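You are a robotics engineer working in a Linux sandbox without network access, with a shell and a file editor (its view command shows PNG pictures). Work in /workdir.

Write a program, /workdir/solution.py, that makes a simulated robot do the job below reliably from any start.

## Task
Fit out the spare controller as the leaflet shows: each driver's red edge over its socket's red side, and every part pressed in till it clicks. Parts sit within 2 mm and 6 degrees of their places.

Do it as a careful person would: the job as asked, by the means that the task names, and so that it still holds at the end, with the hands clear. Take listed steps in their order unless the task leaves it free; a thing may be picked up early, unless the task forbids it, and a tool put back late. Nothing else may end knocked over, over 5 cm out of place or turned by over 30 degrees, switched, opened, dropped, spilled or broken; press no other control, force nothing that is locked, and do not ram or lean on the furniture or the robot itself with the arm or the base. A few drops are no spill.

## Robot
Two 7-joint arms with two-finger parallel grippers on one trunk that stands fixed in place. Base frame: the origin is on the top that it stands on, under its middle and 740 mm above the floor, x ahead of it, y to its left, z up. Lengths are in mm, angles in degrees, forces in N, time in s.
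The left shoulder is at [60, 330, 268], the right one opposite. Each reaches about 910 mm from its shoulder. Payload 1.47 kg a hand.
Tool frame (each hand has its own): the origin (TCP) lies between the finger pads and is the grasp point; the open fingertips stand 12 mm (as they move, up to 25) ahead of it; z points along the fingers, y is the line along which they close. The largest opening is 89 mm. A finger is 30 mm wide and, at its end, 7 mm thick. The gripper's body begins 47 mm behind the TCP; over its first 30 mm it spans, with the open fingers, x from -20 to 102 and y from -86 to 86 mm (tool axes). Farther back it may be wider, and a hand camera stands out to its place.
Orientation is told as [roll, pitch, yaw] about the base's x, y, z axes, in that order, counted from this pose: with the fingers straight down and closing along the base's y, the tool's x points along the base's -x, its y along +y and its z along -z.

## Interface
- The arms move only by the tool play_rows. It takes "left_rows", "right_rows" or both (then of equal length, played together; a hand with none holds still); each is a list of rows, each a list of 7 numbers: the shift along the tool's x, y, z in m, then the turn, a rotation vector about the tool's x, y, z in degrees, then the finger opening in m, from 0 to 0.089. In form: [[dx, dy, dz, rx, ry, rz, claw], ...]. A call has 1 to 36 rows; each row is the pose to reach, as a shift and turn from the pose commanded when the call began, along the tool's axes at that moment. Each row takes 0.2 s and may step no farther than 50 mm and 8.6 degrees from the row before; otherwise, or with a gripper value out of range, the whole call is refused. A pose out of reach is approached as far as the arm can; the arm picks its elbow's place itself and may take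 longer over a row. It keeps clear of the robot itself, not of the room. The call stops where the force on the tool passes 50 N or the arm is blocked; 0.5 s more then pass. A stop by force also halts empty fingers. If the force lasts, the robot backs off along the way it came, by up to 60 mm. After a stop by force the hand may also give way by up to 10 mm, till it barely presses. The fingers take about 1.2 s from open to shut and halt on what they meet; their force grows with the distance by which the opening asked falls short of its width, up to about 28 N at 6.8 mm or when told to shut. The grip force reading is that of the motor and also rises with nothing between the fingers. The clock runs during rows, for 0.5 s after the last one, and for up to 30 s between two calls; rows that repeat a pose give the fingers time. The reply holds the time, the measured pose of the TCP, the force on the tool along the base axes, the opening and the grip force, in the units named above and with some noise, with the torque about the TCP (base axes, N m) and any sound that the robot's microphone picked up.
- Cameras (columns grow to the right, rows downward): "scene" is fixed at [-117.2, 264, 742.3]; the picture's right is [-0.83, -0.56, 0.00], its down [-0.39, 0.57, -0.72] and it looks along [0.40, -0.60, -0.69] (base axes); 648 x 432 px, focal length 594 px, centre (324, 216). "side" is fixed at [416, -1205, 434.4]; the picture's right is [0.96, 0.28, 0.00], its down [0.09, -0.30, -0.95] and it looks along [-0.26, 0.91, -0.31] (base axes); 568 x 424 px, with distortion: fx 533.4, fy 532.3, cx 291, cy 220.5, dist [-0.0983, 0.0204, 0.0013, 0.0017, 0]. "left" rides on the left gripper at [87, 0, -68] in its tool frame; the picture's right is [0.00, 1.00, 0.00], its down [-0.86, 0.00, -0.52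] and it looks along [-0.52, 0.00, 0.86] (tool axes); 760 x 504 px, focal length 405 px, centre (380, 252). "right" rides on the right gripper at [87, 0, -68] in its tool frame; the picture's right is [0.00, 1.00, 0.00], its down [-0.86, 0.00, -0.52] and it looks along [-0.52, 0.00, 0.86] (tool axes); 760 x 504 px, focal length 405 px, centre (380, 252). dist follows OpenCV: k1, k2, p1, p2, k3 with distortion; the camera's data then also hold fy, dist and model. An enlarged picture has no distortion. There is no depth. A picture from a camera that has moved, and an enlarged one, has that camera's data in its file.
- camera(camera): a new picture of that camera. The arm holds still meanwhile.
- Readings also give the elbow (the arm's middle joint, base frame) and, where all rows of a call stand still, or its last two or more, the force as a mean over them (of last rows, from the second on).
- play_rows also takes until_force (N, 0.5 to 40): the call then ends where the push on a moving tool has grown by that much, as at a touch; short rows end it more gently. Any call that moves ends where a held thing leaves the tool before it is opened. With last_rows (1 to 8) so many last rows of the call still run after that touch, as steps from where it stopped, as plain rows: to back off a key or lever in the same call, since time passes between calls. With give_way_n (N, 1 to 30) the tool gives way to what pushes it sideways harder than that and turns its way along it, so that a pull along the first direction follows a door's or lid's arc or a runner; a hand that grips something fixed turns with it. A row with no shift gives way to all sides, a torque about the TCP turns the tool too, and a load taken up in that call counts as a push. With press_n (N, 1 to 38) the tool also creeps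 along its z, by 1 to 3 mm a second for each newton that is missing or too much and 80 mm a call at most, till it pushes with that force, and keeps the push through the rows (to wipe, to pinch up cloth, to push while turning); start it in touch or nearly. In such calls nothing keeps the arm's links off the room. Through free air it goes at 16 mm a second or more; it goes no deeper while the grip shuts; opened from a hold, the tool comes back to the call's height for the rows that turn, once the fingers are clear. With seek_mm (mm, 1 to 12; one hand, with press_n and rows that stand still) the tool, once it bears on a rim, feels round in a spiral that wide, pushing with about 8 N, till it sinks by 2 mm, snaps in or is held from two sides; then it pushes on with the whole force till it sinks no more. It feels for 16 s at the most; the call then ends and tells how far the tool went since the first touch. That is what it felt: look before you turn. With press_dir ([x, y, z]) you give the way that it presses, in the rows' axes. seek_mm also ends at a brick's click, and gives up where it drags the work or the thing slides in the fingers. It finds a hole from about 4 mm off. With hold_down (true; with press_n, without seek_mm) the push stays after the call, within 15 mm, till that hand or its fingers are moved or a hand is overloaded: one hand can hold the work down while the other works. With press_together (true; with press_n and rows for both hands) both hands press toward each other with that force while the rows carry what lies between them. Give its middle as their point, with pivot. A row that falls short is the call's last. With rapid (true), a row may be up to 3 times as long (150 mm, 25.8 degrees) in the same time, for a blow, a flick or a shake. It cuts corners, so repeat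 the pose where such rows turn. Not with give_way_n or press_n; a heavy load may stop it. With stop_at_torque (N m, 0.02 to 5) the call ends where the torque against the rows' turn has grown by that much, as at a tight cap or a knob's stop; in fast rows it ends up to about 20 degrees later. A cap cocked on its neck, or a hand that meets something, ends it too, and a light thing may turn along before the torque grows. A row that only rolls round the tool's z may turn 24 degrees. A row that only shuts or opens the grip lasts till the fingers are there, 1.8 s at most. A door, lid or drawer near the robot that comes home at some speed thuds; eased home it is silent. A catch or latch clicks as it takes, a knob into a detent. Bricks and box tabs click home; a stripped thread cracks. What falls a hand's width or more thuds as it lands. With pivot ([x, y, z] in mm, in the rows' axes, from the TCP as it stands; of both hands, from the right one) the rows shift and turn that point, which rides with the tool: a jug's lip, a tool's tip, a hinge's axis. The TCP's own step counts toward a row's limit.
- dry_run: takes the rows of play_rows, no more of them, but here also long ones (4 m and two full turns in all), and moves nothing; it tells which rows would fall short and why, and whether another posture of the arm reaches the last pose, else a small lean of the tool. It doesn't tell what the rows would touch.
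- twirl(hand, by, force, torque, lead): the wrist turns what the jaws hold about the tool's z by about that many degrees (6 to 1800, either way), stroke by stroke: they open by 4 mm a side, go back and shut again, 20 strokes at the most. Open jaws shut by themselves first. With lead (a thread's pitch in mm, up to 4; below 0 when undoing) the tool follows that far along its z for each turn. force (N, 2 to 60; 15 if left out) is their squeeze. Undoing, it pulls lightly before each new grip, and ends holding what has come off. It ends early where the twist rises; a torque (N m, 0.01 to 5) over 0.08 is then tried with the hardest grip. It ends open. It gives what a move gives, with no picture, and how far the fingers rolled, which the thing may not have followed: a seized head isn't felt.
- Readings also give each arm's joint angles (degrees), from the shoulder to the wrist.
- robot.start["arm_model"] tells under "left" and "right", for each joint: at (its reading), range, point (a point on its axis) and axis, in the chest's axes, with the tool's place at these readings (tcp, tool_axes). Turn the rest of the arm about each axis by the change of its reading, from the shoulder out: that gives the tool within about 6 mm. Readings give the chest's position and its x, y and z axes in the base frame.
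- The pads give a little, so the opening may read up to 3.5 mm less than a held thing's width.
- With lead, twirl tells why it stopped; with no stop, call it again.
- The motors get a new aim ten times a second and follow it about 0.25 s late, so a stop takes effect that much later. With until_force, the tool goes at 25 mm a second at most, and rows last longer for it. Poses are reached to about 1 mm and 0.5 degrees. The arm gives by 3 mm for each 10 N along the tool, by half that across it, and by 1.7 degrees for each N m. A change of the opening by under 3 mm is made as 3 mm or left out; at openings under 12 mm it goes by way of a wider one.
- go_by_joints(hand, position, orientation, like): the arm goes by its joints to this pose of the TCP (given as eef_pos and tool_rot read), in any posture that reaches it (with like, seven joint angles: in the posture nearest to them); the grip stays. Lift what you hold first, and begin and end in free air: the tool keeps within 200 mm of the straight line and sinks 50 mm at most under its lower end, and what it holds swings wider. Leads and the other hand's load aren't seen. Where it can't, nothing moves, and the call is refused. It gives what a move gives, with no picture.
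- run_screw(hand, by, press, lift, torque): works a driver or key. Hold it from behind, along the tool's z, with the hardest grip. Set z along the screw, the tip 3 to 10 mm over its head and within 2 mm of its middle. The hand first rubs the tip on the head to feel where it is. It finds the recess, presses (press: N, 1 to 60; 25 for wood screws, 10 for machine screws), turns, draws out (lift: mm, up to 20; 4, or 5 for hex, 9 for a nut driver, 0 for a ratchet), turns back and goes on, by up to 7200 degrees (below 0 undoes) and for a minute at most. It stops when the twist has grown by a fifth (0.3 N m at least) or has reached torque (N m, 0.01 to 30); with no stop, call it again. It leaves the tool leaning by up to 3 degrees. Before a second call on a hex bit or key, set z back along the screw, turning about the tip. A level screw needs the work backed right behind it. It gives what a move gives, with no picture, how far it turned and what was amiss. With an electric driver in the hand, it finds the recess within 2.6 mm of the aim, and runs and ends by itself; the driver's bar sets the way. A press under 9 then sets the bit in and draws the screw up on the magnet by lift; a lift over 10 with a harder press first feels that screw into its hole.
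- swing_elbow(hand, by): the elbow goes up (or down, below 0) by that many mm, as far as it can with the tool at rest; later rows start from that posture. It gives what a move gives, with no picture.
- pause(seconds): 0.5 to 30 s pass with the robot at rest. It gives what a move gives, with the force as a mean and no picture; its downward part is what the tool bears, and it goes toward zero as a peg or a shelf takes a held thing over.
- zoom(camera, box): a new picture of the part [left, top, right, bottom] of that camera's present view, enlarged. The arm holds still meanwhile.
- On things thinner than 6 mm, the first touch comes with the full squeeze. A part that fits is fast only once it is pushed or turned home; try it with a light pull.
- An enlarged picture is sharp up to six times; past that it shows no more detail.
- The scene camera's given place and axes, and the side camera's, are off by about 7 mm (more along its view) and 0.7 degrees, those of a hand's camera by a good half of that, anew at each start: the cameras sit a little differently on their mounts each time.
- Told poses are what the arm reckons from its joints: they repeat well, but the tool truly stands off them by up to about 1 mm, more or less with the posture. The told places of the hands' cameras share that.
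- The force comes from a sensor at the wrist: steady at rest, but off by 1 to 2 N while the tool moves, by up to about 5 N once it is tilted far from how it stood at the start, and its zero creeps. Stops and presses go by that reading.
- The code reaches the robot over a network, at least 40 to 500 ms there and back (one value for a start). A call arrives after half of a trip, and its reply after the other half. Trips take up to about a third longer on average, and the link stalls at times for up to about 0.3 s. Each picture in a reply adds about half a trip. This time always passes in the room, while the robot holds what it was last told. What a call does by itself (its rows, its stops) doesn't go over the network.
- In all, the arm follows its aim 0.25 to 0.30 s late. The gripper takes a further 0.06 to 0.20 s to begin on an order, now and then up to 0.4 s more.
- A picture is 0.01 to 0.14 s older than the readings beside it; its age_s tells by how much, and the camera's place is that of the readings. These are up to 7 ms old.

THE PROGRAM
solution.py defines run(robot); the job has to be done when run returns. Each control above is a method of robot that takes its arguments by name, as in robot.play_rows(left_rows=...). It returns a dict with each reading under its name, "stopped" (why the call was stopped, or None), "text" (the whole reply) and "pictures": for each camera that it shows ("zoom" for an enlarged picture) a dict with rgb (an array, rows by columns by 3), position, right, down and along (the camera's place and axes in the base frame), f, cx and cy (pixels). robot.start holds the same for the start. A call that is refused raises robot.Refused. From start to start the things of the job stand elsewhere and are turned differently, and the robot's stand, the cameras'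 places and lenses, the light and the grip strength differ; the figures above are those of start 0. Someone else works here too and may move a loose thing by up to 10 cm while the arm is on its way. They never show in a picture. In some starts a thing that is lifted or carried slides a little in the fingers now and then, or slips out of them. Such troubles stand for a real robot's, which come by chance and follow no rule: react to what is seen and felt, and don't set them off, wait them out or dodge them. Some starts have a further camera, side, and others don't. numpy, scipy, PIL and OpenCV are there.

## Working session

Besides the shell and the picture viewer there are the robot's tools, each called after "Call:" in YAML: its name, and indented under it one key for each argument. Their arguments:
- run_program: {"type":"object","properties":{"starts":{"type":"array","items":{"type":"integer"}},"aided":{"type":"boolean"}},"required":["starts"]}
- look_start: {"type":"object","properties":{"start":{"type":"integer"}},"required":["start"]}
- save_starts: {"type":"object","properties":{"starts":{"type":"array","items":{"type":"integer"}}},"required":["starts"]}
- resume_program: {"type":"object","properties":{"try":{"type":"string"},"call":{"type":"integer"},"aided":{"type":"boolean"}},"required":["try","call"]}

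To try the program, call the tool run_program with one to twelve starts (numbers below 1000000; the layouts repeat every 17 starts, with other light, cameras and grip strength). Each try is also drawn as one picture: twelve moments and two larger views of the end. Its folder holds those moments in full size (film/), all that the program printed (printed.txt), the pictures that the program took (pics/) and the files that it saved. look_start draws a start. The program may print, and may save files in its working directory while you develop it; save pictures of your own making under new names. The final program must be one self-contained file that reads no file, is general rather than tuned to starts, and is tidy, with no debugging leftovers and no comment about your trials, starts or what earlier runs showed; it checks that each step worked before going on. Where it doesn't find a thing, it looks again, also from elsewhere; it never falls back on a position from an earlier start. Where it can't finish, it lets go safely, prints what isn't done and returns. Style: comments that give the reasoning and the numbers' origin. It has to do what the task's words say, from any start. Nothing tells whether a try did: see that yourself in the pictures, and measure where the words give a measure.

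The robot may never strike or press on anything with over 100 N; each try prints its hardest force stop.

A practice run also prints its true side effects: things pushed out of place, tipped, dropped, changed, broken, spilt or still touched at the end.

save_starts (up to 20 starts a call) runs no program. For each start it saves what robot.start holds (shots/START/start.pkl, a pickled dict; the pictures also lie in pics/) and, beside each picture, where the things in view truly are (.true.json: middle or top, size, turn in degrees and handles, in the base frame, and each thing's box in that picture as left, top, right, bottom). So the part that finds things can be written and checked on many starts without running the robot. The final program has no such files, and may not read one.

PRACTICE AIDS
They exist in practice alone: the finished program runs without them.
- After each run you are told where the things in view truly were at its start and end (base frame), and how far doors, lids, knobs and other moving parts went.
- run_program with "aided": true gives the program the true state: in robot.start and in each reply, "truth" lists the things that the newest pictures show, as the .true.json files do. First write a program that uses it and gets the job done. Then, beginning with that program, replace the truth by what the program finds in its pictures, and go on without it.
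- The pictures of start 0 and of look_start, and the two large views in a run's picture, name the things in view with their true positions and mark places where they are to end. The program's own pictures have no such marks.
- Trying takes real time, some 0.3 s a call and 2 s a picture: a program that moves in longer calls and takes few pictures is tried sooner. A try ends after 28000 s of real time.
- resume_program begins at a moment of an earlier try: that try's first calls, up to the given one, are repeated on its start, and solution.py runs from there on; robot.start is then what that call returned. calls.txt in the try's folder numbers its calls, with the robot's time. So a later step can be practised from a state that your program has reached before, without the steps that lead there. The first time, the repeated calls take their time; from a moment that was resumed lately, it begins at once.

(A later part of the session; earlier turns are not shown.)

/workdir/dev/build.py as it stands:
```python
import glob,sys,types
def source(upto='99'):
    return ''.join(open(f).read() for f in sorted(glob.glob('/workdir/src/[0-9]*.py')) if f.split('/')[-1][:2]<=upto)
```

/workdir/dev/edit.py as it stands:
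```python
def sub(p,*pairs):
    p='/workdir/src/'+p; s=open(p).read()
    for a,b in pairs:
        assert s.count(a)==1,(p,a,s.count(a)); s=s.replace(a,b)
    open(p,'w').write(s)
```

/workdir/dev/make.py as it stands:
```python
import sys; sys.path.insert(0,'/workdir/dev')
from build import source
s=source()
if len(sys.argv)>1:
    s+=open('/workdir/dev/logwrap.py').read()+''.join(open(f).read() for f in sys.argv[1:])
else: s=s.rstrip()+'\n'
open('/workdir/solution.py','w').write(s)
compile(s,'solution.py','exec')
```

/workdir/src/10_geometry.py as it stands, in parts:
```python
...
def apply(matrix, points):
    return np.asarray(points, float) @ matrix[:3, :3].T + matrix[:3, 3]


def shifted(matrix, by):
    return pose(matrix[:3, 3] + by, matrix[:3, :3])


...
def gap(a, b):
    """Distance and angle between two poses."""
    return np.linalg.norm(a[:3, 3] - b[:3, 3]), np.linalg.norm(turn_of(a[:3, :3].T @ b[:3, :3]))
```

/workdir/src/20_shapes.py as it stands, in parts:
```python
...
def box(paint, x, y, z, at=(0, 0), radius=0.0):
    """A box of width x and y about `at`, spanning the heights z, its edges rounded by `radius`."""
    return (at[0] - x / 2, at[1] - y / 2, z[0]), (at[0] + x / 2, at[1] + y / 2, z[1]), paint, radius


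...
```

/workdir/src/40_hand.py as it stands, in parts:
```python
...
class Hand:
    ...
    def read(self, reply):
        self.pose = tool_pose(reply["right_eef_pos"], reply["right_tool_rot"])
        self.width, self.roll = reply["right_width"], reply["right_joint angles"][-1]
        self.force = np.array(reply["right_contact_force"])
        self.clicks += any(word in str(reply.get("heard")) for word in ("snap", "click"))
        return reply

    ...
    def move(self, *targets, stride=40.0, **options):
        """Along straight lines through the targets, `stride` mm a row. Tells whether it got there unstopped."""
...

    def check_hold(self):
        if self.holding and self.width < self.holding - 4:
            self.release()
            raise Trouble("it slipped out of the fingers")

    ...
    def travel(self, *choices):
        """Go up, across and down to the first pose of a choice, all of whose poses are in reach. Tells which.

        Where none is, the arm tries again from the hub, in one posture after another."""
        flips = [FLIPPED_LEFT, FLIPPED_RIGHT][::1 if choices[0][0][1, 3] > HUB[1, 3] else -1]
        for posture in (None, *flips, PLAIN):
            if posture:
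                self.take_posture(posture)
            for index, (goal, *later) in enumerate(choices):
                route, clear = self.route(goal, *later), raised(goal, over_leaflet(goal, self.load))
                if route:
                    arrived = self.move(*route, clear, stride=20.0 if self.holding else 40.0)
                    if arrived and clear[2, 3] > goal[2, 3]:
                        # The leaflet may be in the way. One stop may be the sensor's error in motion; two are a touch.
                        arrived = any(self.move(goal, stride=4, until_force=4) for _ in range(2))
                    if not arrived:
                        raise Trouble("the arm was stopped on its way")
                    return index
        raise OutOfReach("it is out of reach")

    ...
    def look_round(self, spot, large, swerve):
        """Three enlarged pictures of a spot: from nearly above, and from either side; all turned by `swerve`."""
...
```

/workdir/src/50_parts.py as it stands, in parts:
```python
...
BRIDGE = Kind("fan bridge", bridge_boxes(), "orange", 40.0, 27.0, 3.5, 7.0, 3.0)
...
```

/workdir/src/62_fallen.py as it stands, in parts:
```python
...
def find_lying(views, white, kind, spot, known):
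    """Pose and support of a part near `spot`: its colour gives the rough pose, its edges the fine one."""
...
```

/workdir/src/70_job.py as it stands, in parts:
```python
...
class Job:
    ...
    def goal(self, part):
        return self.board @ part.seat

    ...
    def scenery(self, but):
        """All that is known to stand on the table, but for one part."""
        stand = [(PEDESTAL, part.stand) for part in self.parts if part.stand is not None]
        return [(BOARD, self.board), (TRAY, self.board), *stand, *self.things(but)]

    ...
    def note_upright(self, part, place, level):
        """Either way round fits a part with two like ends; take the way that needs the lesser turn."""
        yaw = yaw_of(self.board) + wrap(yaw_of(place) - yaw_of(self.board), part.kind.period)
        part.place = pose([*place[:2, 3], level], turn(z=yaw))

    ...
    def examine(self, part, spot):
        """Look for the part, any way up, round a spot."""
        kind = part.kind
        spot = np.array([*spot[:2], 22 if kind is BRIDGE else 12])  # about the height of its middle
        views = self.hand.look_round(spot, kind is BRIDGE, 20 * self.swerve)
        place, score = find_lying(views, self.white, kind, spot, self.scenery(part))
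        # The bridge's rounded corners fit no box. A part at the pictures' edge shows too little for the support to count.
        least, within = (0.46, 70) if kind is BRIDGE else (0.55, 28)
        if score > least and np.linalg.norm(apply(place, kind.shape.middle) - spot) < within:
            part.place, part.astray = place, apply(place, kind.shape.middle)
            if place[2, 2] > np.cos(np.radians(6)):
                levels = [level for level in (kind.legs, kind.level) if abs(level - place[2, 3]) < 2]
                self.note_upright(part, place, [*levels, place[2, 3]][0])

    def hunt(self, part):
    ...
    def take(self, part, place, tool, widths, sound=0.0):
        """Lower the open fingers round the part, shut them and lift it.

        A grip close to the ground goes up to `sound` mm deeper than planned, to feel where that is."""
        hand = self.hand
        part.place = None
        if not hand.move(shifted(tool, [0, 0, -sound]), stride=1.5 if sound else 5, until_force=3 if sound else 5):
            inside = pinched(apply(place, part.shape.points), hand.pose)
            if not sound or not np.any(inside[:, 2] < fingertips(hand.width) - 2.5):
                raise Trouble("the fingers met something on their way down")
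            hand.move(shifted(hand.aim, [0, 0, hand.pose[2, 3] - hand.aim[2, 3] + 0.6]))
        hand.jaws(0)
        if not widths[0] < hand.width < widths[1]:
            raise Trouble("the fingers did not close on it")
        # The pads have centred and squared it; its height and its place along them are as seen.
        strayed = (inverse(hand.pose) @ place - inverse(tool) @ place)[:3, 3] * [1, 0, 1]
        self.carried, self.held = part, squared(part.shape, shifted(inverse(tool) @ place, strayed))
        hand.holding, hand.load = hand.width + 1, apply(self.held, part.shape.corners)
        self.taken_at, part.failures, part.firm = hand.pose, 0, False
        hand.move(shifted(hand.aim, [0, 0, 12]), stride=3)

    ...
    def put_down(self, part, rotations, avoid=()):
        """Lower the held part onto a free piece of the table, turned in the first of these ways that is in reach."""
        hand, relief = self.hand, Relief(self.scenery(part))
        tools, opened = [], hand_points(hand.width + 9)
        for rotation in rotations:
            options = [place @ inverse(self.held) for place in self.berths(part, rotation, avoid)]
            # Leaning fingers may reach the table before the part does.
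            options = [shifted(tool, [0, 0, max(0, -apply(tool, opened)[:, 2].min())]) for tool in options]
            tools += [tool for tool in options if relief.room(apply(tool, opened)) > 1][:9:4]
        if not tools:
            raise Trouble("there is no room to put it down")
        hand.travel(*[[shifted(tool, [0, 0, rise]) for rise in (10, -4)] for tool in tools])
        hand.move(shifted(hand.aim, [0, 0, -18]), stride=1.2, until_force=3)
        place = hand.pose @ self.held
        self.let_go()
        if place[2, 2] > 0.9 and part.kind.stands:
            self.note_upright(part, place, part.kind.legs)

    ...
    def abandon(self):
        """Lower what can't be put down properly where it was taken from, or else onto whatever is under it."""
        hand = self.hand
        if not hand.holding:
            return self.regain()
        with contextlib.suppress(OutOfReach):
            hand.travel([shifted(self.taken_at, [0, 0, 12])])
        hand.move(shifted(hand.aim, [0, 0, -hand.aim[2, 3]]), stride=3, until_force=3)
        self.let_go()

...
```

Call:
run_program:
  starts: [35,36,37,38,39,40,41,43]

```text
start 35: the program ran to its end; ended at 1060 s after 652 calls; force stops 0; side effects: none; picture: runs/036_start35/film.png
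truly, at the start (base frame, mm): blue stepper driver middle [232.0, -239.0, 16.0], turned -86.0 degrees; blue stepper driver middle [281.0, -186.0, 16.0], turned -86.0 degrees; blue stepper driver middle [336.0, -232.0, 16.0], turned -86.0 degrees; gold stepper driver middle [284.0, -236.0, 16.0], turned -86.0 degrees; gold stepper driver middle [229.0, -190.0, 16.0], turned -86.0 degrees; red fuse middle [375.0, -568.0, 15.0], turned -73.0 degrees; blue fuse middle [287.0, -595.0, 15.0], turned -73.0 degrees; yellow fuse middle [331.0, -581.0, 15.0], turned -73.0 degrees; bed relay middle [419.0, -555.0, 22.0], turned -73.0 degrees; fan bridge middle [377.0, -378.0, 22.0], turned -60.0 degrees; carriage leaflet middle [549.0, 88.0, 133.0], turned -90.0 degrees; thumb nut middle [266.0, 60.0, 41.0], turned -90.0 degrees; thumb nut middle [266.0, 116.0, 41.0], turned -90.0 degrees; carriage wheel middle [266.0, 60.0, 19.0], turned -90.0 degrees; front plate middle [236.0, 88.0, 38.0], turned -90.0 degrees; thumb nut middle [205.0, 88.0, 41.0], turned -90.0 degrees
truly, at the end (base frame, mm): blue stepper driver middle [277.0, -405.0, 26.0], turned -90.0 degrees; blue stepper driver middle [277.0, -376.0, 26.0], turned -90.0 degrees; blue stepper driver middle [277.0, -347.0, 26.0], turned -90.0 degrees; gold stepper driver middle [277.0, -463.0, 26.0], turned -90.0 degrees; gold stepper driver middle [277.0, -434.0, 26.0], turned -90.0 degrees; red fuse middle [221.0, -343.0, 24.0], turned -90.0 degrees; blue fuse middle [221.0, -381.0, 24.0], turned -90.0 degrees; yellow fuse middle [221.0, -419.0, 24.0], turned 90.0 degrees; bed relay middle [221.0, -459.0, 30.0], turned -90.0 degrees; fan bridge middle [277.0, -405.0, 36.0], turned 90.0 degrees; antistatic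 mat middle [283.0, -211.0, 2.0], turned -86.0 degrees; carriage wheel middle [230.0, -112.0, 17.0], turned -90.0 degrees; thumb nut middle [266.0, 116.0, 41.0], turned -90.0 degrees; wheel stand middle [230.0, -112.0, 9.0], turned -90.0 degrees; controller leaflet middle [588.0, -387.0, 133.0], turned -95.0 degrees; carriage leaflet middle [549.0, 88.0, 133.0], turned -90.0 degrees
blue driver in socket Z: it slipped out of the fingers
gold driver in socket E1: it is no longer where it was seen
yellow fuse in the 20 A holder: it slipped out of the fingers
fan bridge in its posts: it slipped out of the fingers
All ten parts are pressed home.

start 36: the program ran to its end; ended at 1029 s after 723 calls; force stops 0; side effects: none; picture: runs/036_start36/film.png
truly, at the start (base frame, mm): blue stepper driver middle [181.0, -239.0, 16.0], turned -96.0 degrees; blue stepper driver middle [238.0, -195.0, 16.0], turned -96.0 degrees; blue stepper driver middle [284.0, -251.0, 16.0], turned -96.0 degrees; gold stepper driver middle [232.0, -245.0, 16.0], turned -96.0 degrees; gold stepper driver middle [186.0, -190.0, 16.0], turned -96.0 degrees; red fuse middle [304.0, -584.0, 15.0], turned -113.0 degrees; blue fuse middle [219.0, -548.0, 15.0], turned -113.0 degrees; yellow fuse middle [261.0, -566.0, 15.0], turned -113.0 degrees; bed relay middle [346.0, -602.0, 22.0], turned -113.0 degrees; fan bridge middle [369.0, -406.0, 22.0], turned -87.0 degrees; carriage leaflet middle [549.0, 88.0, 133.0], turned -90.0 degrees; thumb nut middle [266.0, 60.0, 41.0], turned -90.0 degrees; carriage wheel middle [230.0, -112.0, 17.0], turned -90.0 degrees; carriage wheel middle [266.0, 60.0, 19.0], turned -90.0 degrees; wheel stand middle [230.0, -112.0,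 9.0], turned -90.0 degrees; controller leaflet middle [539.0, -379.0, 133.0], turned -82.0 degrees
truly, at the end (base frame, mm): blue stepper driver middle [277.0, -405.0, 26.0], turned -90.0 degrees; blue stepper driver middle [277.0, -376.0, 26.0], turned -90.0 degrees; blue stepper driver middle [277.0, -347.0, 26.0], turned -90.0 degrees; gold stepper driver middle [277.0, -434.0, 26.0], turned -90.0 degrees; gold stepper driver middle [277.0, -463.0, 26.0], turned -90.0 degrees; red fuse middle [221.0, -343.0, 24.0], turned -90.0 degrees; blue fuse middle [221.0, -381.0, 24.0], turned -90.0 degrees; yellow fuse middle [221.0, -419.0, 24.0], turned -90.0 degrees; bed relay middle [221.0, -459.0, 30.0], turned 90.0 degrees; fan bridge middle [277.0, -405.0, 36.0], turned -90.0 degrees; antistatic mat middle [235.0, -220.0, 2.0], turned -96.0 degrees; controller leaflet middle [543.0, -378.0, 133.0], turned -82.0 degrees; carriage wheel middle [230.0, -112.0, 17.0], turned -90.0 degrees; thumb nut middle [266.0, 116.0, 41.0], turned -90.0 degrees; wheel stand middle [230.0, -112.0, 9.0], turned -90.0 degrees; fuse stand middle [282.0, -576.0, 7.0], turned -113.0 degrees
blue driver in socket X: it slipped out of the fingers
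blue fuse in the 15 A holder: it slipped out of the fingers
relay in its socket: it slipped out of the fingers
relay in its socket: the fingers find no room round it
relay in its socket: the fingers find no room round it
relay in its socket: the fingers did not close on it
All ten parts are pressed home.

start 37: the program ran to its end; ended at 1076 s after 716 calls; force stops 0; side effects: none; picture: runs/036_start37/film.png
truly, at the start (base frame, mm): blue stepper driver middle [241.0, -240.0, 16.0], turned -100.0 degrees; blue stepper driver middle [301.0, -199.0, 16.0], turned -100.0 degrees; blue stepper driver middle [343.0, -258.0, 16.0], turned -100.0 degrees; gold stepper driver middle [292.0, -249.0, 16.0], turned -100.0 degrees; gold stepper driver middle [250.0, -190.0, 16.0], turned -100.0 degrees; red fuse middle [171.0, -607.0, 15.0], turned -104.0 degrees; blue fuse middle [81.0, -584.0, 15.0], turned -104.0 degrees; yellow fuse middle [126.0, -596.0, 15.0], turned -104.0 degrees; bed relay middle [215.0, -618.0, 22.0], turned -104.0 degrees; fan bridge middle [314.0, -430.0, 22.0], turned -108.0 degrees; carriage leaflet middle [549.0, 88.0, 133.0], turned -90.0 degrees; thumb nut middle [266.0, 60.0, 41.0], turned -90.0 degrees; carriage wheel middle [266.0, 60.0, 19.0], turned -90.0 degrees; thumb nut middle [266.0, 116.0, 41.0], turned -90.0 degrees; front plate middle [236.0, 88.0, 38.0], turned -90.0 degrees; carriage wheel middle [230.0, -112.0, 17.0], turned -90.0 degrees
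truly, at the end (base frame, mm): blue stepper driver middle [277.0, -405.0, 26.0], turned -90.0 degrees; blue stepper driver middle [277.0, -347.0, 26.0], turned -90.0 degrees; blue stepper driver middle [277.0, -376.0, 26.0], turned -90.0 degrees; gold stepper driver middle [277.0, -463.0, 26.0], turned -90.0 degrees; gold stepper driver middle [277.0, -434.0, 26.0], turned -90.0 degrees; red fuse middle [221.0, -343.0, 24.0], turned 90.0 degrees; blue fuse middle [221.0, -381.0, 24.0], turned -90.0 degrees; yellow fuse middle [221.0, -419.0, 24.0], turned -90.0 degrees; bed relay middle [221.0, -459.0, 30.0], turned -90.0 degrees; fan bridge middle [277.0, -405.0, 36.0], turned -90.0 degrees; antistatic mat middle [296.0, -224.0, 2.0], turned -100.0 degrees; carriage wheel middle [230.0, -112.0, 17.0], turned -90.0 degrees; controller leaflet middle [534.0, -458.0, 133.0], turned -99.0 degrees; thumb nut middle [266.0, 116.0, 41.0], turned -90.0 degrees; wheel stand middle [230.0, -112.0, 9.0], turned -90.0 degrees; carriage leaflet middle [549.0, 88.0, 133.0], turned -90.0 degrees
blue driver in socket X: it slipped out of the fingers
red fuse in the 10 A holder: it slipped out of the fingers
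relay in its socket: it slipped out of the fingers
relay in its socket: it slipped out of the fingers
All ten parts are pressed home.

start 38: the program ran to its end; ended at 866 s after 590 calls; force stops 0; side effects: none; picture: runs/036_start38/film.png
truly, at the start (base frame, mm): blue stepper driver middle [193.0, -248.0, 16.0], turned -95.0 degrees; blue stepper driver middle [250.0, -202.0, 16.0], turned -95.0 degrees; blue stepper driver middle [297.0, -257.0, 16.0], turned -95.0 degrees; gold stepper driver middle [245.0, -252.0, 16.0], turned -95.0 degrees; gold stepper driver middle [198.0, -198.0, 16.0], turned -95.0 degrees; red fuse middle [336.0, -573.0, 15.0], turned -92.0 degrees; blue fuse middle [244.0, -569.0, 15.0], turned -92.0 degrees; yellow fuse middle [290.0, -571.0, 15.0], turned -92.0 degrees; bed relay middle [382.0, -574.0, 22.0], turned -92.0 degrees; fan bridge middle [375.0, -411.0, 22.0], turned -99.0 degrees; carriage leaflet middle [549.0, 88.0, 133.0], turned -90.0 degrees; thumb nut middle [266.0, 60.0, 41.0], turned -90.0 degrees; carriage wheel middle [230.0, -112.0, 17.0], turned -90.0 degrees; carriage wheel middle [266.0, 60.0, 19.0], turned -90.0 degrees; wheel stand middle [230.0, -112.0, 9.0], turned -90.0 degrees; thumb nut middle [266.0, 116.0, 41.0], turned -90.0 degrees
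truly, at the end (base frame, mm): blue stepper driver middle [277.0, -405.0, 26.0], turned -90.0 degrees; blue stepper driver middle [277.0, -376.0, 26.0], turned -90.0 degrees; blue stepper driver middle [277.0, -347.0, 26.0], turned -90.0 degrees; gold stepper driver middle [277.0, -463.0, 26.0], turned -90.0 degrees; gold stepper driver middle [277.0, -434.0, 26.0], turned -90.0 degrees; red fuse middle [221.0, -343.0, 24.0], turned 90.0 degrees; blue fuse middle [221.0, -381.0, 24.0], turned -90.0 degrees; yellow fuse middle [221.0, -419.0, 24.0], turned -90.0 degrees; bed relay middle [221.0, -459.0, 30.0], turned -90.0 degrees; fan bridge middle [277.0, -405.0, 36.0], turned -90.0 degrees; antistatic mat middle [247.0, -227.0, 2.0], turned -95.0 degrees; carriage wheel middle [230.0, -112.0, 17.0], turned -90.0 degrees; thumb nut middle [266.0, 116.0, 41.0], turned -90.0 degrees; controller leaflet middle [547.0, -455.0, 133.0], turned -90.0 degrees; wheel stand middle [230.0, -112.0, 9.0], turned -90.0 degrees; fuse stand middle [313.0, -572.0, 7.0], turned -92.0 degrees
gold driver in socket E1: it slipped out of the fingers
red fuse in the 10 A holder: it slipped out of the fingers
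relay in its socket: it slipped out of the fingers
All ten parts are pressed home.

start 39: the program ran to its end; ended at 1264 s after 773 calls; force stops 0; side effects: none; picture: runs/036_start39/film.png
truly, at the start (base frame, mm): blue stepper driver middle [134.0, -230.0, 16.0], turned -101.0 degrees; blue stepper driver middle [194.0, -191.0, 16.0], turned -101.0 degrees; blue stepper driver middle [236.0, -250.0, 16.0], turned -101.0 degrees; gold stepper driver middle [185.0, -240.0, 16.0], turned -101.0 degrees; gold stepper driver middle [143.0, -181.0, 16.0], turned -101.0 degrees; red fuse middle [234.0, -578.0, 15.0], turned -86.0 degrees; blue fuse middle [142.0, -585.0, 15.0], turned -86.0 degrees; yellow fuse middle [188.0, -582.0, 15.0], turned -86.0 degrees; bed relay middle [280.0, -575.0, 22.0], turned -86.0 degrees; fan bridge middle [341.0, -405.0, 22.0], turned -90.0 degrees; carriage leaflet middle [549.0, 88.0, 133.0], turned -90.0 degrees; thumb nut middle [266.0, 60.0, 41.0], turned -90.0 degrees; carriage wheel middle [266.0, 60.0, 19.0], turned -90.0 degrees; thumb nut middle [266.0, 116.0, 41.0], turned -90.0 degrees; front plate middle [236.0, 88.0, 38.0], turned -90.0 degrees; carriage wheel middle [230.0, -112.0, 17.0], turned -90.0 degrees
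truly, at the end (base frame, mm): blue stepper driver middle [277.0, -405.0, 26.0], turned -90.0 degrees; blue stepper driver middle [277.0, -347.0, 26.0], turned -90.0 degrees; blue stepper driver middle [277.0, -376.0, 26.0], turned -90.0 degrees; gold stepper driver middle [277.0, -463.0, 26.0], turned -90.0 degrees; gold stepper driver middle [277.0, -434.0, 26.0], turned -90.0 degrees; red fuse middle [221.0, -343.0, 24.0], turned -90.0 degrees; blue fuse middle [221.0, -381.0, 24.0], turned -90.0 degrees; yellow fuse middle [221.0, -419.0, 24.0], turned -90.0 degrees; bed relay middle [221.0, -459.0, 30.0], turned -90.0 degrees; fan bridge middle [277.0, -405.0, 36.0], turned -90.0 degrees; antistatic mat middle [189.0, -216.0, 2.0], turned -101.0 degrees; carriage wheel middle [230.0, -112.0, 17.0], turned -90.0 degrees; controller leaflet middle [527.0, -482.0, 133.0], turned -93.0 degrees; thumb nut middle [266.0, 116.0, 41.0], turned -90.0 degrees; wheel stand middle [230.0, -112.0, 9.0], turned -90.0 degrees; carriage leaflet middle [549.0, 88.0, 133.0], turned -90.0 degrees
blue driver in socket Y: it slipped out of the fingers
blue driver in socket Z: the fingers met something on their way down
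red fuse in the 10 A holder: it slipped out of the fingers
fan bridge in its posts: it slipped out of the fingers
fan bridge in its posts: the fingers met something on their way down
fan bridge in its posts: the fingers met something on their way down
fan bridge in its posts: the fingers met something on their way down
fan bridge in its posts: the arm was stopped on its way
All ten parts are pressed home.

start 40: the program ran to its end; ended at 1471 s after 925 calls; force stops 0; side effects: none; picture: runs/036_start40/film.png
truly, at the start (base frame, mm): blue stepper driver middle [284.0, -258.0, 16.0], turned -91.0 degrees; blue stepper driver middle [337.0, -209.0, 16.0], turned -91.0 degrees; blue stepper driver middle [388.0, -260.0, 16.0], turned -91.0 degrees; gold stepper driver middle [336.0, -259.0, 16.0], turned -91.0 degrees; gold stepper driver middle [285.0, -208.0, 16.0], turned -91.0 degrees; red fuse middle [207.0, -599.0, 15.0], turned -91.0 degrees; blue fuse middle [115.0, -597.0, 15.0], turned -91.0 degrees; yellow fuse middle [161.0, -598.0, 15.0], turned -91.0 degrees; bed relay middle [253.0, -601.0, 22.0], turned -91.0 degrees; fan bridge middle [366.0, -442.0, 22.0], turned -121.0 degrees; carriage leaflet middle [549.0, 88.0, 133.0], turned -90.0 degrees; thumb nut middle [266.0, 60.0, 41.0], turned -90.0 degrees; carriage wheel middle [230.0, -112.0, 17.0], turned -90.0 degrees; carriage wheel middle [266.0, 60.0, 19.0], turned -90.0 degrees; thumb nut middle [266.0, 116.0, 41.0], turned -90.0 degrees; front plate middle [236.0, 88.0, 38.0], turned -90.0 degrees
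truly, at the end (base frame, mm): blue stepper driver middle [277.0, -405.0, 26.0], turned -90.0 degrees; blue stepper driver middle [277.0, -347.0, 26.0], turned -90.0 degrees; blue stepper driver middle [277.0, -376.0, 26.0], turned -90.0 degrees; gold stepper driver middle [277.0, -463.0, 26.0], turned -90.0 degrees; gold stepper driver middle [277.0, -434.0, 26.0], turned -90.0 degrees; red fuse middle [221.0, -343.0, 24.0], turned -90.0 degrees; blue fuse middle [221.0, -381.0, 24.0], turned -90.0 degrees; yellow fuse middle [221.0, -419.0, 24.0], turned -90.0 degrees; bed relay middle [221.0, -459.0, 30.0], turned 90.0 degrees; fan bridge middle [277.0, -405.0, 36.0], turned 90.0 degrees; antistatic mat middle [336.0, -234.0, 2.0], turned -91.0 degrees; carriage wheel middle [230.0, -112.0, 17.0], turned -90.0 degrees; thumb nut middle [266.0, 116.0, 41.0], turned -90.0 degrees; wheel stand middle [230.0, -112.0, 9.0], turned -90.0 degrees; carriage leaflet middle [549.0, 88.0, 133.0], turned -90.0 degrees; front plate middle [236.0, 88.0, 38.0], turned -90.0 degrees
blue driver in socket Z: it slipped out of the fingers
blue driver in socket Z: it slipped out of the fingers
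blue driver in socket Z: it is not found
blue fuse in the 15 A holder: it slipped out of the fingers
relay in its socket: it slipped out of the fingers
fan bridge in its posts: it slipped out of the fingers
fan bridge in its posts: it slipped out of the fingers
fan bridge in its posts: it slipped out of the fingers
All ten parts are pressed home.

start 41: the program ran to its end; ended at 1135 s after 952 calls; force stops 0; side effects: none; picture: runs/036_start41/film.png
truly, at the start (base frame, mm): blue stepper driver middle [180.0, -141.0, 16.0], turned -101.0 degrees; blue stepper driver middle [241.0, -102.0, 16.0], turned -101.0 degrees; blue stepper driver middle [282.0, -161.0, 16.0], turned -101.0 degrees; gold stepper driver middle [231.0, -151.0, 16.0], turned -101.0 degrees; gold stepper driver middle [189.0, -92.0, 16.0], turned -101.0 degrees; red fuse middle [307.0, -525.0, 15.0], turned -114.0 degrees; blue fuse middle [223.0, -487.0, 15.0], turned -114.0 degrees; yellow fuse middle [265.0, -506.0, 15.0], turned -114.0 degrees; bed relay middle [349.0, -544.0, 22.0], turned -114.0 degrees; fan bridge middle [331.0, -320.0, 22.0], turned -88.0 degrees; controller leaflet middle [531.0, -363.0, 133.0], turned -85.0 degrees; antistatic mat middle [236.0, -127.0, 2.0], turned -101.0 degrees; carriage wheel middle [230.0, -12.0, 17.0], turned -90.0 degrees; carriage leaflet middle [549.0, 188.0, 133.0], turned -90.0 degrees; wheel stand middle [230.0, -12.0, 9.0], turned -90.0 degrees; thumb nut middle [266.0, 160.0, 41.0], turned -90.0 degrees
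truly, at the end (base frame, mm): blue stepper driver middle [277.0, -305.0, 26.0], turned -90.0 degrees; blue stepper driver middle [277.0, -247.0, 26.0], turned -90.0 degrees; blue stepper driver middle [277.0, -276.0, 26.0], turned -90.0 degrees; gold stepper driver middle [277.0, -363.0, 26.0], turned -90.0 degrees; gold stepper driver middle [277.0, -334.0, 26.0], turned -90.0 degrees; red fuse middle [221.0, -243.0, 24.0], turned -90.0 degrees; blue fuse middle [220.0, -277.0, 31.0], turned 91.0 degrees; yellow fuse middle [265.0, -506.0, 15.0], turned -114.0 degrees; bed relay middle [348.0, -544.0, 22.0], turned -114.0 degrees; fan bridge middle [357.0, -105.0, 22.0], turned -90.0 degrees; thumb nut middle [266.0, 216.0, 41.0], turned -90.0 degrees; controller leaflet middle [531.0, -363.0, 133.0], turned -85.0 degrees; carriage leaflet middle [549.0, 188.0, 133.0], turned -90.0 degrees; thumb nut middle [266.0, 160.0, 41.0], turned -90.0 degrees; fuse stand middle [285.0, -515.0, 7.0], turned -114.0 degrees; front plate middle [236.0, 188.0, 38.0], turned -90.0 degrees
blue driver in socket Y: it slipped out of the fingers
blue fuse in the 15 A holder: it slipped out of the fingers
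blue fuse in the 15 A holder: it slipped out of the fingers
blue fuse in the 15 A holder: it is not found
blue fuse in the 15 A holder: it is not found
blue fuse in the 15 A holder: it is not found
blue fuse in the 15 A holder: it is not found
blue fuse in the 15 A holder: it is not found
blue fuse in the 15 A holder: it is not found
blue fuse in the 15 A holder: it is not found
blue fuse in the 15 A holder: it is not found
Not done: blue fuse in the 15 A holder, yellow fuse in the 20 A holder, relay in its socket, fan bridge in its posts

start 43: the program ran to its end; ended at 987 s after 657 calls; force stops 0; side effects: none; picture: runs/036_start43/film.png
truly, at the start (base frame, mm): blue stepper driver middle [254.0, -244.0, 16.0], turned -85.0 degrees; blue stepper driver middle [302.0, -189.0, 16.0], turned -85.0 degrees; blue stepper driver middle [358.0, -235.0, 16.0], turned -85.0 degrees; gold stepper driver middle [306.0, -239.0, 16.0], turned -85.0 degrees; gold stepper driver middle [250.0, -194.0, 16.0], turned -85.0 degrees; red fuse middle [341.0, -579.0, 15.0], turned -64.0 degrees; blue fuse middle [258.0, -619.0, 15.0], turned -64.0 degrees; yellow fuse middle [299.0, -599.0, 15.0], turned -64.0 degrees; bed relay middle [382.0, -559.0, 22.0], turned -64.0 degrees; fan bridge middle [372.0, -414.0, 22.0], turned -79.0 degrees; carriage leaflet middle [549.0, 88.0, 133.0], turned -90.0 degrees; thumb nut middle [266.0, 60.0, 41.0], turned -90.0 degrees; carriage wheel middle [230.0, -112.0, 17.0], turned -90.0 degrees; carriage wheel middle [266.0, 60.0, 19.0], turned -90.0 degrees; wheel stand middle [230.0, -112.0, 9.0], turned -90.0 degrees; antistatic mat middle [304.0, -214.0, 2.0], turned -85.0 degrees
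truly, at the end (base frame, mm): blue stepper driver middle [277.0, -405.0, 26.0], turned -90.0 degrees; blue stepper driver middle [277.0, -347.0, 26.0], turned -90.0 degrees; blue stepper driver middle [277.0, -376.0, 26.0], turned -90.0 degrees; gold stepper driver middle [277.0, -463.0, 26.0], turned -90.0 degrees; gold stepper driver middle [277.0, -434.0, 26.0], turned -90.0 degrees; red fuse middle [221.0, -343.0, 24.0], turned -90.0 degrees; blue fuse middle [221.0, -381.0, 24.0], turned -90.0 degrees; yellow fuse middle [221.0, -419.0, 24.0], turned 90.0 degrees; bed relay middle [221.0, -459.0, 30.0], turned -90.0 degrees; fan bridge middle [277.0, -405.0, 36.0], turned -90.0 degrees; antistatic mat middle [304.0, -214.0, 2.0], turned -85.0 degrees; carriage wheel middle [230.0, -112.0, 17.0], turned -90.0 degrees; controller leaflet middle [565.0, -356.0, 133.0], turned -84.0 degrees; thumb nut middle [266.0, 116.0, 41.0], turned -90.0 degrees; wheel stand middle [230.0, -112.0, 9.0], turned -90.0 degrees; carriage leaflet middle [549.0, 88.0, 133.0], turned -90.0 degrees
blue driver in socket X: it slipped out of the fingers
blue driver in socket X: the fingers did not close on it
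yellow fuse in the 20 A holder: it slipped out of the fingers
fan bridge in its posts: it slipped out of the fingers
All ten parts are pressed home.
```

```bash
cd /workdir; grep -n "SABOT\|TROUBLE fit\|lying\|^>> take\|^<< take\|^>> insert\|<< measure\|<< feel\|<< enter\|^>> examine" runs/036_start41/log.txt | grep -A26 "SABOTAGE blue fuse" | cut -c1-170
```

```text
612:SABOTAGE blue fuse in the 15 A holder
615:<< TROUBLE fit it slipped out of the fingers
621:>> examine blue fuse in the 15 A holder [ 224.2 -338.3   93.1]
634:   lying pic343 -> None tilt=-1 s=0.00 cpu=0.2
641:>> examine blue fuse in the 15 A holder [ 178.76 -468.81   12.  ]
653:   lying pic358 -> [ 174.95 -462.31    1.7 ][ 77.29  55.11 -87.71] tilt=83 s=0.79 cpu=5.0
664:>> take blue fuse in the 15 A holder [ 174.95 -462.31    1.7 ][ 77.29  55.11 -87.71] [ 173.97 -465.1    24.91][147.1  103.73   0.  ] (3, np.float64(30.288988560526207
669:<< take None held [ 3.71 -0.01 23.39][  0.   -96.85  -0.  ]
681:>> examine blue fuse in the 15 A holder [ 217.05 -545.47    4.01]
692:   lying pic381 -> [ 216.76 -542.24    1.99][ 72.61  60.71 -79.6 ] tilt=85 s=0.82 cpu=4.9
707:>> take blue fuse in the 15 A holder [ 216.76 -542.24    1.99][ 58.26 -69.69  63.55] [ 212.73 -564.3    23.31][-92.61 -77.21 -64.84] (np.float64(16.244363553849553), 
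712:<< take None held [-12.21  -0.    27.93][-178.49   -0.     23.28]
714:>> insert blue fuse in the 15 A holder
725:<< TROUBLE fit it slipped out of the fingers
731:>> examine blue fuse in the 15 A holder [ 238.3 -280.8   75.3]
743:   lying pic408 -> None tilt=-1 s=0.00 cpu=0.2
750:>> examine blue fuse in the 15 A holder [ 197.89 -269.34   12.  ]
764:   lying pic425 -> [ 220.23 -279.16   28.  ][-23.82  -5.07   1.83] tilt=24 s=0.85 cpu=5.4
770:>> examine blue fuse in the 15 A holder [ 197.56 -253.11   12.  ]
783:   lying pic441 -> None tilt=-1 s=0.00 cpu=0.2
789:>> examine blue fuse in the 15 A holder [ 198.38 -284.12   12.  ]
803:   lying pic458 -> [ 219.48 -279.2    27.38][-23.2   -3.23   1.52] tilt=23 s=0.78 cpu=5.4
810:<< TROUBLE fit it is not found
816:>> examine blue fuse in the 15 A holder [ 238.3 -280.8   75.3]
828:   lying pic475 -> None tilt=-1 s=0.00 cpu=0.2
835:>> examine blue fuse in the 15 A holder [ 197.78 -272.84   12.  ]
849:   lying pic492 -> [ 220.26 -279.19   27.89][   7.83  -36.47 -174.19] tilt=24 s=0.88 cpu=5.2
```

```bash
cd /workdir && python3 - <<'E'
exec(open('dev/edit.py').read())
sub('70_job.py',('''        views = self.hand.look_round(spot, kind is BRIDGE, 20 * self.swerve)
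        place, score = find_lying(views, self.white, kind, spot, self.scenery(part))
        # The bridge's rounded corners fit no box. A part at the pictures' edge shows too little for the support to count.
        least, within = (0.46, 70) if kind is BRIDGE else (0.55, 28)
        if score > least and np.linalg.norm(apply(place, kind.shape.middle) - spot) < within:
            part.place, part.astray = place, apply(place, kind.shape.middle)
            if place[2, 2] > np.cos(np.radians(6)):
                levels = [level for level in (kind.legs, kind.level) if abs(level - place[2, 3]) < 2]
                self.note_upright(part, place, [*levels, place[2, 3]][0])
''','''        least, within = (0.46, 70) if kind is BRIDGE else (0.55, 28)  # the bridge's rounded corners fit no box
        for _ in range(2):
            views = self.hand.look_round(spot, kind is BRIDGE, 20 * self.swerve)
            place, score = find_lying(views, self.white, kind, spot, self.scenery(part))
            if score < least:
                return
            aimed_at, spot = spot, apply(place, kind.shape.middle)
            if np.linalg.norm(spot - aimed_at) < within:  # at the pictures' edge too little shows to be sure
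                part.place, part.astray = place, spot
                if place[2, 2] > np.cos(np.radians(6)):
                    levels = [level for level in (kind.legs, kind.level) if abs(level - place[2, 3]) < 2]
                    self.note_upright(part, place, [*levels, place[2, 3]][0])
                return
'''))
E
grep -n "SABOT\|TROUBLE fit\|lying\|^>> take\|^<< take\|^>> insert\|^>> pick\|^>> fetch\|^>> turn_up" runs/036_start39/log.txt | grep -A26 "SABOTAGE fan" | cut -c1-190; grep -B12 "TROUBLE take" runs/036_start39/log.txt | head -14 | cut -c1-220
```

```text
1055:SABOTAGE fan bridge in its posts
1058:<< TROUBLE fit it slipped out of the fingers
1075:   lying pic604 -> [ 354.41 -396.51   53.81][ -71.95 -160.45    0.14] tilt=176 s=0.25 cpu=19.4
1093:   lying pic618 -> [ 391.32 -414.3    35.98][-179.61   -1.14    0.33] tilt=180 s=0.60 cpu=28.7
1100:>> fetch fan bridge in its posts
1105:>> take fan bridge in its posts [ 391.32 -414.3    35.98][-179.61   -1.14    0.33] [ 391.16 -408.51   33.13][118.47 119.99 -15.6 ] (3, np.float64(53.01072157617159))
1110:<< TROUBLE fit the fingers met something on their way down
1127:   lying pic636 -> [ 391.17 -414.56   36.  ][-179.41   -1.      0.24] tilt=179 s=0.61 cpu=29.8
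1133:>> fetch fan bridge in its posts
1137:>> take fan bridge in its posts [ 391.17 -414.56   36.  ][-179.41   -1.      0.24] [ 391.05 -408.72   33.15][ 119.97 -118.64   15.79] (3, np.float64(53.007899388031944))
1142:<< TROUBLE fit the fingers met something on their way down
1159:   lying pic653 -> [ 390.94 -414.17   35.6 ][-179.89   -1.18    0.03] tilt=180 s=0.59 cpu=29.5
1165:>> fetch fan bridge in its posts
1169:>> take fan bridge in its posts [ 390.94 -414.17   35.6 ][-179.89   -1.18    0.03] [ 391.01 -419.82   32.75][-118.45 -120.01  -15.59] (3, np.float64(53.00103055531878))
1174:<< TROUBLE fit the fingers met something on their way down
1191:   lying pic670 -> [ 391.09 -414.28   35.98][   1.28 -179.63   -0.33] tilt=180 s=0.60 cpu=28.2
1197:>> fetch fan bridge in its posts
1201:>> take fan bridge in its posts [ 391.09 -414.28   35.98][   1.28 -179.63   -0.33] [ 391.03 -419.91   33.13][-118.37 -120.08  -15.58] (3, np.float64(53.017761051113155))
1206:<< take None held [ 6.38  0.05 -2.08][ 11.61 -11.61 -89.46]
1231:   lying pic695 -> [ 275.17 -660.81   35.96][-114.83  137.91    0.79] tilt=179 s=0.64 cpu=28.3
1237:>> turn_up fan bridge in its posts
1246:>> take fan bridge in its posts [ 275.17 -660.81   35.96][-114.83  137.91    0.79] [ 188.05 -658.97   39.69][-92.67 -77.16 -64.89] (np.float64(3.808801712031766), np.float64(9.808801712
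1250:<< take None held [ 1.46 86.   14.6 ][ 102.29    0.   -148.11]
1273:   lying pic720 -> [ 278.56 -644.54   20.63][ 76.86  64.12 -77.15] tilt=90 s=0.61 cpu=27.4
1279:>> turn_up fan bridge in its posts
1288:>> take fan bridge in its posts [ 278.56 -644.54   20.63][ 61.55 -73.78  61.3 ] [ 268.86 -696.63   28.9 ][-92.76 -77.09 -64.95] (np.float64(37.11348934225606), np.float64(43.11348934225
1292:<< take None held [ 9.88 -0.   52.47][-177.28   -0.     31.2 ]
#185 play_rows {'right_rows': '7x..[ -16.85  -46.11 -246.1     0.      0.      0.     23.9 ]'} t=295.5 p=[258.8, -329.4, 329.9] r=[0.1, 0.3, 179.6] F=[-0.1, -0.2, 0.3] T=[0.03, -0.02, 0.0] w=24.1 g=0.1 q=[124, 68, -154, 
#186 go_by_joints {'hand': 'right', 'position': [260.0, -330.0, 330.0], 'orientation': [0.0, 0.0, 180.0], 'like': [66, -37, -35, 126, 159, -86, -142]} t=301.3 p=[259.6, -329.5, 329.9] r=[-0.1, 0.0, 180.0] F=[0.1, -0.1, 0
#187 dry {'right_rows': '8x..[ 14.68  76.01 286.74  -0.1   -0.12   0.05  23.9 ]'} -> "right hand would fall short: row 2, 3, 4, 5, 6 (row 2: the arm would meet the robot's body; short by 6.0 mm and 0.0 degrees; another p
#188 dry {'right_rows': '8x..[ 19.    76.01 285.22  -0.09 -10.12   0.06  23.9 ]'} -> "right hand would fall short: row 4, 5 (row 4: the arm would meet the robot's body; short by 12.0 mm and 1.0 degrees; another posture o
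#189 dry {'right_rows': '8x..[ 23.19  76.01 284.49  -0.09 -20.12   0.07  23.9 ]'} -> "right hand would fall short: row 5 (row 5: the arm would meet the robot's body; short by 1.0 mm and 4.0 degrees; another posture of th
#190 dry {'right_rows': '8x..[ 25.19  76.01 284.44  -0.09 -25.12   0.07  23.9 ]'} -> 'every row is in reach'
#191 play_rows {'right_rows': '10x..[-114.99  -97.33  253.9     2.3   -24.91   10.85   23.9 ]'} t=304.3 p=[144.8, -232.9, 76.1] r=[0.3, -25.0, 168.8] F=[0.3, 0.1, 0.6] T=[-0.01, -0.02, 0.01] w=24.1 g=0.0 q=[123, -22, -94
#192 zoom right
   locate pic192 n=27 g=6 r=9 -> [ 142.34 -222.83    9.55][  0.1    0.   -15.48] s=0.66 d=[ 8.03  6.9  -0.45] cpu=0.3
#193 play_rows {'right_rows': '1x..[ 8.13 -7.76  2.2   1.89  0.    4.06 23.9 ]'} t=305.6 p=[152.9, -226.2, 70.6] r=[0.3, -25.0, 164.4] F=[0.0, -0.1, 0.3] T=[0.0, -0.03, -0.01] w=24.1 g=0.0 q=[125, -25, -96, 153, 170, -43
>> take blue driver in socket Z [ 142.34 -222.83    9.55][  0.     0.   -15.48] [ 152.46 -225.63   42.72][-170.97   23.24   37.9 ] (7.9, 11.9)
#194 play_rows {'right_rows': '6x..[11.69 -0.11 25.41 -0.    0.    0.   23.9 ]', 'until_force': 5} t=307.2 p=[153.2, -226.0, 56.1] r=[0.1, -25.0, 164.4] F=[0.1, 0.3, 1.7] T=[0.04, 0.01, 0.0] w=24.1 g=0.4 q=[129, -30, -99
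<< TROUBLE take the fingers met something on their way down
--
```

```bash
cd /workdir && sed -n '1106,1107p;1138,1139p;1170,1171p;1202,1204p' runs/036_start39/log.txt | cut -c1-175; grep -B5 "TROUBLE.*stopped on its way" runs/036_start39/log.txt | head -6 | cut -c1-420;  grep -n "SABOT\|TROUBLE fit\|lying\|^>> take\|^<< take\|^>> insert\|^>> pick\|^>> fetch\|^>> turn_up" runs/036_start40/log.txt | grep -A22 "pick fan" | cut -c1-150
```

```text
#623 play_rows {'right_rows': '22x..[ 8.43  0.05 31.39  0.    0.    0.   54.01]', 'until_force': 3} t=901.9 p=[390.9, -408.1, 45.5] r=[-0.1, -14.8, -89.2] F=[-0.1, -0.1, 0.8] 
#624 play_rows {'right_rows': '9x..[ 3.45  0.02 12.84  0.    0.    0.   54.01]', 'until_force': 3} t=903.5 p=[391.0, -408.1, 42.1] r=[-0.1, -14.8, -89.2] F=[-0.2, -0.1, 0.7] T
#640 play_rows {'right_rows': '22x..[-8.36 -0.1  31.42  0.    0.    0.   54.01]', 'until_force': 3} t=956.0 p=[390.7, -408.1, 46.0] r=[-0.1, 15.0, 90.7] F=[-0.2, 0.0, 0.7] T=[
#641 play_rows {'right_rows': '9x..[-3.42 -0.04 12.85  0.    0.    0.   54.01]', 'until_force': 3} t=958.0 p=[390.9, -407.9, 38.5] r=[-0.1, 15.0, 90.7] F=[-0.3, 0.0, 0.7] T=[0
#657 play_rows {'right_rows': '22x..[-8.44 -0.02 31.34  0.    0.    0.   54.  ]', 'until_force': 3} t=1010.9 p=[391.0, -420.0, 45.8] r=[-0.4, 15.2, -89.4] F=[-0.3, 0.1, 0.3] T
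#658 play_rows {'right_rows': '9x..[-3.45 -0.01 12.82  0.    0.    0.   54.  ]', 'until_force': 3} t=1013.2 p=[391.2, -419.8, 36.1] r=[-0.3, 15.2, -89.4] F=[-0.4, 0.2, 0.4] T=
#674 play_rows {'right_rows': '22x..[-8.51  0.09 31.38  0.    0.    0.   54.02]', 'until_force': 3} t=1065.9 p=[390.9, -419.8, 46.0] r=[-0.3, 15.2, -89.1] F=[-0.4, 0.2, 0.3] T
#675 play_rows {'right_rows': '9x..[-3.48  0.04 12.84  0.    0.    0.   54.02]', 'until_force': 3} t=1068.3 p=[390.8, -419.9, 32.1] r=[-0.3, 15.2, -89.1] F=[-0.8, -0.2, 0.5] T
#676 play_rows {'right_rows': '1x..[0. 0. 0. 0. 0. 0. 0.]'} t=1070.2 p=[390.9, -419.9, 32.3] r=[-0.3, 15.2, -89.1] F=[-0.5, 0.1, 0.8] T=[-0.02, -0.06, -0.01] w=42.0 g=27.0 q=[
>> put_down fan bridge in its posts list
#730 dry {'right_rows': '4x..[117.53  40.97 279.89 -36.81 -73.87  78.87   0.  ]'} -> 'every row is in reach'
#731 play_rows {'right_rows': '22x..[148.38  40.97 268.66 -36.81 -73.87  78.87   0.  ]'} t=1216.0 p=[365.1, -406.5, 89.3] r=[0.0, -19.7, 179.9] F=[-0.4, 0.0, -0.1] T=[-0.02, -0.08, 0.02] w=40.0 g=27.1 q=[75, -17, -86, 141, -22, 63, 6] stop=None ["right joints allow a turn about the tool's z of: [180.0, -220.0]", 'head pan, tilt: [-48.4, 50.6]']
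#732 play_rows {'right_rows': '5x..[ 6.38 -0.11 17.92  0.    0.    0.    0.  ]', 'until_force': 4} t=1217.4 p=[364.8, -406.5, 82.2] r=[-0.1, -19.7, 179.9] F=[-0.6, 0.0, 0.0] T=[-0.01, -0.12, 0.02] w=40.0 g=27.3 q=[78, -16, -90, 141, -22, 61, 6] stop=stopped in row 4 (right hand): the force on the tool changed by as much as was asked; the commanded pose now lies on the row's line, as far along as the tool got ["right 
#733 play_rows {'right_rows': '4x..[ 4.18 -0.16 11.83  0.    0.    0.    0.  ]', 'until_force': 4} t=1218.7 p=[364.8, -405.0, 76.2] r=[-0.1, -19.7, 179.9] F=[-0.3, 0.3, -0.1] T=[-0.05, -0.07, 0.03] w=40.0 g=27.6 q=[81, -16, -93, 142, -22, 60, 6] stop=stopped in row 4 (right hand): the force on the tool changed by as much as was asked; the commanded pose now lies on the row's line, as far along as the tool got ["right
<< TROUBLE put_down the arm was stopped on its way
1310:>> pick fan bridge in its posts [ 276.85 -404.1    21.03][ 0.   -0.13 -0.05]
1317:>> take fan bridge in its posts [ 365.5  -441.67    7.1 ][  0.     0.   -30.83] [ 365.5  -441.67   57.99][173.52 -47.85   0.  ] (38.0, 42.0)
1321:<< take None held [-0.87  0.   50.69][180.   0.   0.]
1323:>> insert fan bridge in its posts
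1327:<< TROUBLE fit it slipped out of the fingers
1344:   lying pic781 -> [ 346.34 -432.23   12.84][ 11.23  71.6  -15.52] tilt=72 s=0.57 cpu=24.5
1350:>> fetch fan bridge in its posts
1354:>> take fan bridge in its posts [ 346.34 -432.23   12.84][ 11.23  71.6  -15.52] [ 372.82 -440.78   32.21][145.53 105.93   0.  ] (3, np.float64(37
1359:<< take None held [  0.03 -28.53  14.14][-69.46 -69.54 -69.2 ]
1365:<< TROUBLE fit it slipped out of the fingers
1382:   lying pic802 -> [ 346.62 -432.04   20.09][116.69 -18.62 118.28] tilt=89 s=0.61 cpu=27.6
1388:>> fetch fan bridge in its posts
1392:>> take fan bridge in its posts [ 346.62 -432.04   20.09][116.69 -18.62 118.28] [ 374.54 -441.15   35.89][145.7 105.7   0. ] (3, np.float64(26.29
1397:<< take None held [  0.21 -29.37  15.01][-69.26  69.32  69.32]
1420:   lying pic825 -> [ 249.3  -525.6    20.27][ 76.48  64.15 -76.41] tilt=90 s=0.61 cpu=27.7
1426:>> turn_up fan bridge in its posts
1435:>> take fan bridge in its posts [ 249.3  -525.6    20.27][ 61.82 -73.7   62.12] [ 240.22 -577.78   28.57][-92.18 -77.54 -64.55] (np.float64(37.08
1439:<< take None held [10.23  0.   52.74][177.29  -0.   -31.12]
1454:>> pick fan bridge in its posts [ 276.85 -404.1    21.03][ 0.   -0.13 -0.05]
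1461:>> take fan bridge in its posts [ 357.91 -403.62    7.28][0.   0.   0.27] [ 357.91 -403.62   58.17][180.     0.42   0.  ] (38.0, 42.0)
1465:<< take None held [ 0.28  0.   51.22][180.   0.   0.]
1467:>> insert fan bridge in its posts
1471:<< TROUBLE fit it slipped out of the fingers
1488:   lying pic863 -> [ 344.82 -402.75   13.75][ 43.08  -1.08 173.71] tilt=28 s=0.37 cpu=26.1
1506:   lying pic877 -> [ 355.97 -403.33    6.99][ 0.11 -0.02 -0.95] tilt=0 s=0.70 cpu=19.4
1511:>> pick fan bridge in its posts [ 276.85 -404.1    21.03][ 0.   -0.13 -0.05]
1518:>> take fan bridge in its posts [ 355.45 -403.54    7.16][ 0.    0.   -0.99] [ 355.45 -403.54   58.05][179.99  -1.56   0.  ] (38.0, 42.0)
1522:<< take None held [ 0.15  0.   51.14][180.   0.   0.]
1524:>> insert fan bridge in its posts
```

```bash
cd /workdir && python3 - <<'E'
exec(open('dev/edit.py').read())
sub('40_hand.py',('''    def check_hold(self):
''','''    def grope(self, target, stride, force):
        """Toward the target till something touches. Tells whether it got there.

        In motion the force reading errs by 2 N or so; a stop counts as a touch only if a further go gains nothing."""
        for _ in range(8):
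            before = self.pose
            if self.move(target, stride=stride, until_force=force):
                return True
            if gap(before, self.pose)[0] < 1:
                break
        return False

    def check_hold(self):
'''),
('''                    if arrived and clear[2, 3] > goal[2, 3]:
                        # The leaflet may be in the way. One stop may be the sensor's error in motion; two are a touch.
                        arrived = any(self.move(goal, stride=4, until_force=4) for _ in range(2))
''','''                    if arrived and clear[2, 3] > goal[2, 3]:
                        arrived = self.grope(goal, 4, 4)  # the leaflet may be in the way
'''))
sub('70_job.py',
("if not hand.move(shifted(tool, [0, 0, -sound]), stride=1.5 if sound else 5, until_force=3 if sound else 5):","if not hand.grope(shifted(tool, [0, 0, -sound]), stride=1.5 if sound else 5, force=3 if sound else 5):"),
("hand.move(shifted(hand.aim, [0, 0, -18]), stride=1.2, until_force=3)","hand.grope(shifted(hand.aim, [0, 0, -18]), stride=1.2, force=3)"),
("hand.move(shifted(hand.aim, [0, 0, -hand.aim[2, 3]]), stride=3, until_force=3)","hand.grope(shifted(hand.aim, [0, 0, -hand.aim[2, 3]]), stride=3, force=3)"))
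sub('40_hand.py',("self.grope(goal, 4, 4)","self.grope(goal, stride=4, force=4)"))
E
grep -n "SABOT\|TROUBLE fit\|lying\|^>> take\|^<< take\|^>> insert\|^>> pick\|^>> fetch\|^>> turn_up\|^>> put_down" runs/036_start36/log.txt | grep -A22 "SABOTAGE relay" | cut -c1-190
```

```text
911:SABOTAGE relay in its socket
914:<< TROUBLE fit it slipped out of the fingers
931:   lying pic511 -> None tilt=-1 s=0.00 cpu=0.4
953:   lying pic529 -> [ 363.12 -490.03    8.02][-114.42   30.12  112.33] tilt=92 s=0.72 cpu=8.4
960:>> fetch relay in its socket
962:<< TROUBLE fit the fingers find no room round it
979:   lying pic541 -> [ 356.66 -471.48    7.65][ 86.64  51.41 -88.68] tilt=87 s=0.87 cpu=10.4
985:>> fetch relay in its socket
989:>> pick fan bridge in its posts [ 356.99 -204.83    7.  ][ 0.    0.   -0.06]
996:>> take fan bridge in its posts [ 369.45 -405.34    7.24][0.   0.   4.48] [ 369.45 -405.34   58.12][179.86   7.03   0.  ] (38.0, 42.0)
1000:<< take None held [-0.07  0.   51.06][180.  -0.   0.]
1002:>> put_down fan bridge in its posts list list
1012:<< TROUBLE fit the fingers find no room round it
1029:   lying pic567 -> [ 345.2  -493.54    7.8 ][-48.28  79.4   48.71] tilt=89 s=0.74 cpu=8.3
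1035:>> fetch relay in its socket
1039:>> take relay in its socket [ 345.2  -493.54    7.8 ][-48.28  79.4   48.71] [ 349.27 -485.74   25.14][  93.3  -153.93   -0.  ] (3, np.float64(32.80590099358517))
1045:<< TROUBLE fit the fingers did not close on it
1062:   lying pic585 -> None tilt=-1 s=0.00 cpu=0.4
1080:   lying pic599 -> [ 395.35 -488.44    7.43][-87.09 -53.39 -90.72] tilt=88 s=0.69 cpu=7.8
1087:>> fetch relay in its socket
1091:>> take relay in its socket [ 395.35 -488.44    7.43][-87.09 -53.39 -90.72] [ 391.56 -489.8    28.8 ][-145.57  -71.65  -39.01] (3, np.float64(36.78661052845894))
1096:<< take None held [-8.18  0.66 20.54][ 0.05 62.04 -0.03]
1097:>> put_down relay in its socket list
```

```bash
cd /workdir; python3 dev/make.py dev/trace.py
```

```text
(no output)
```

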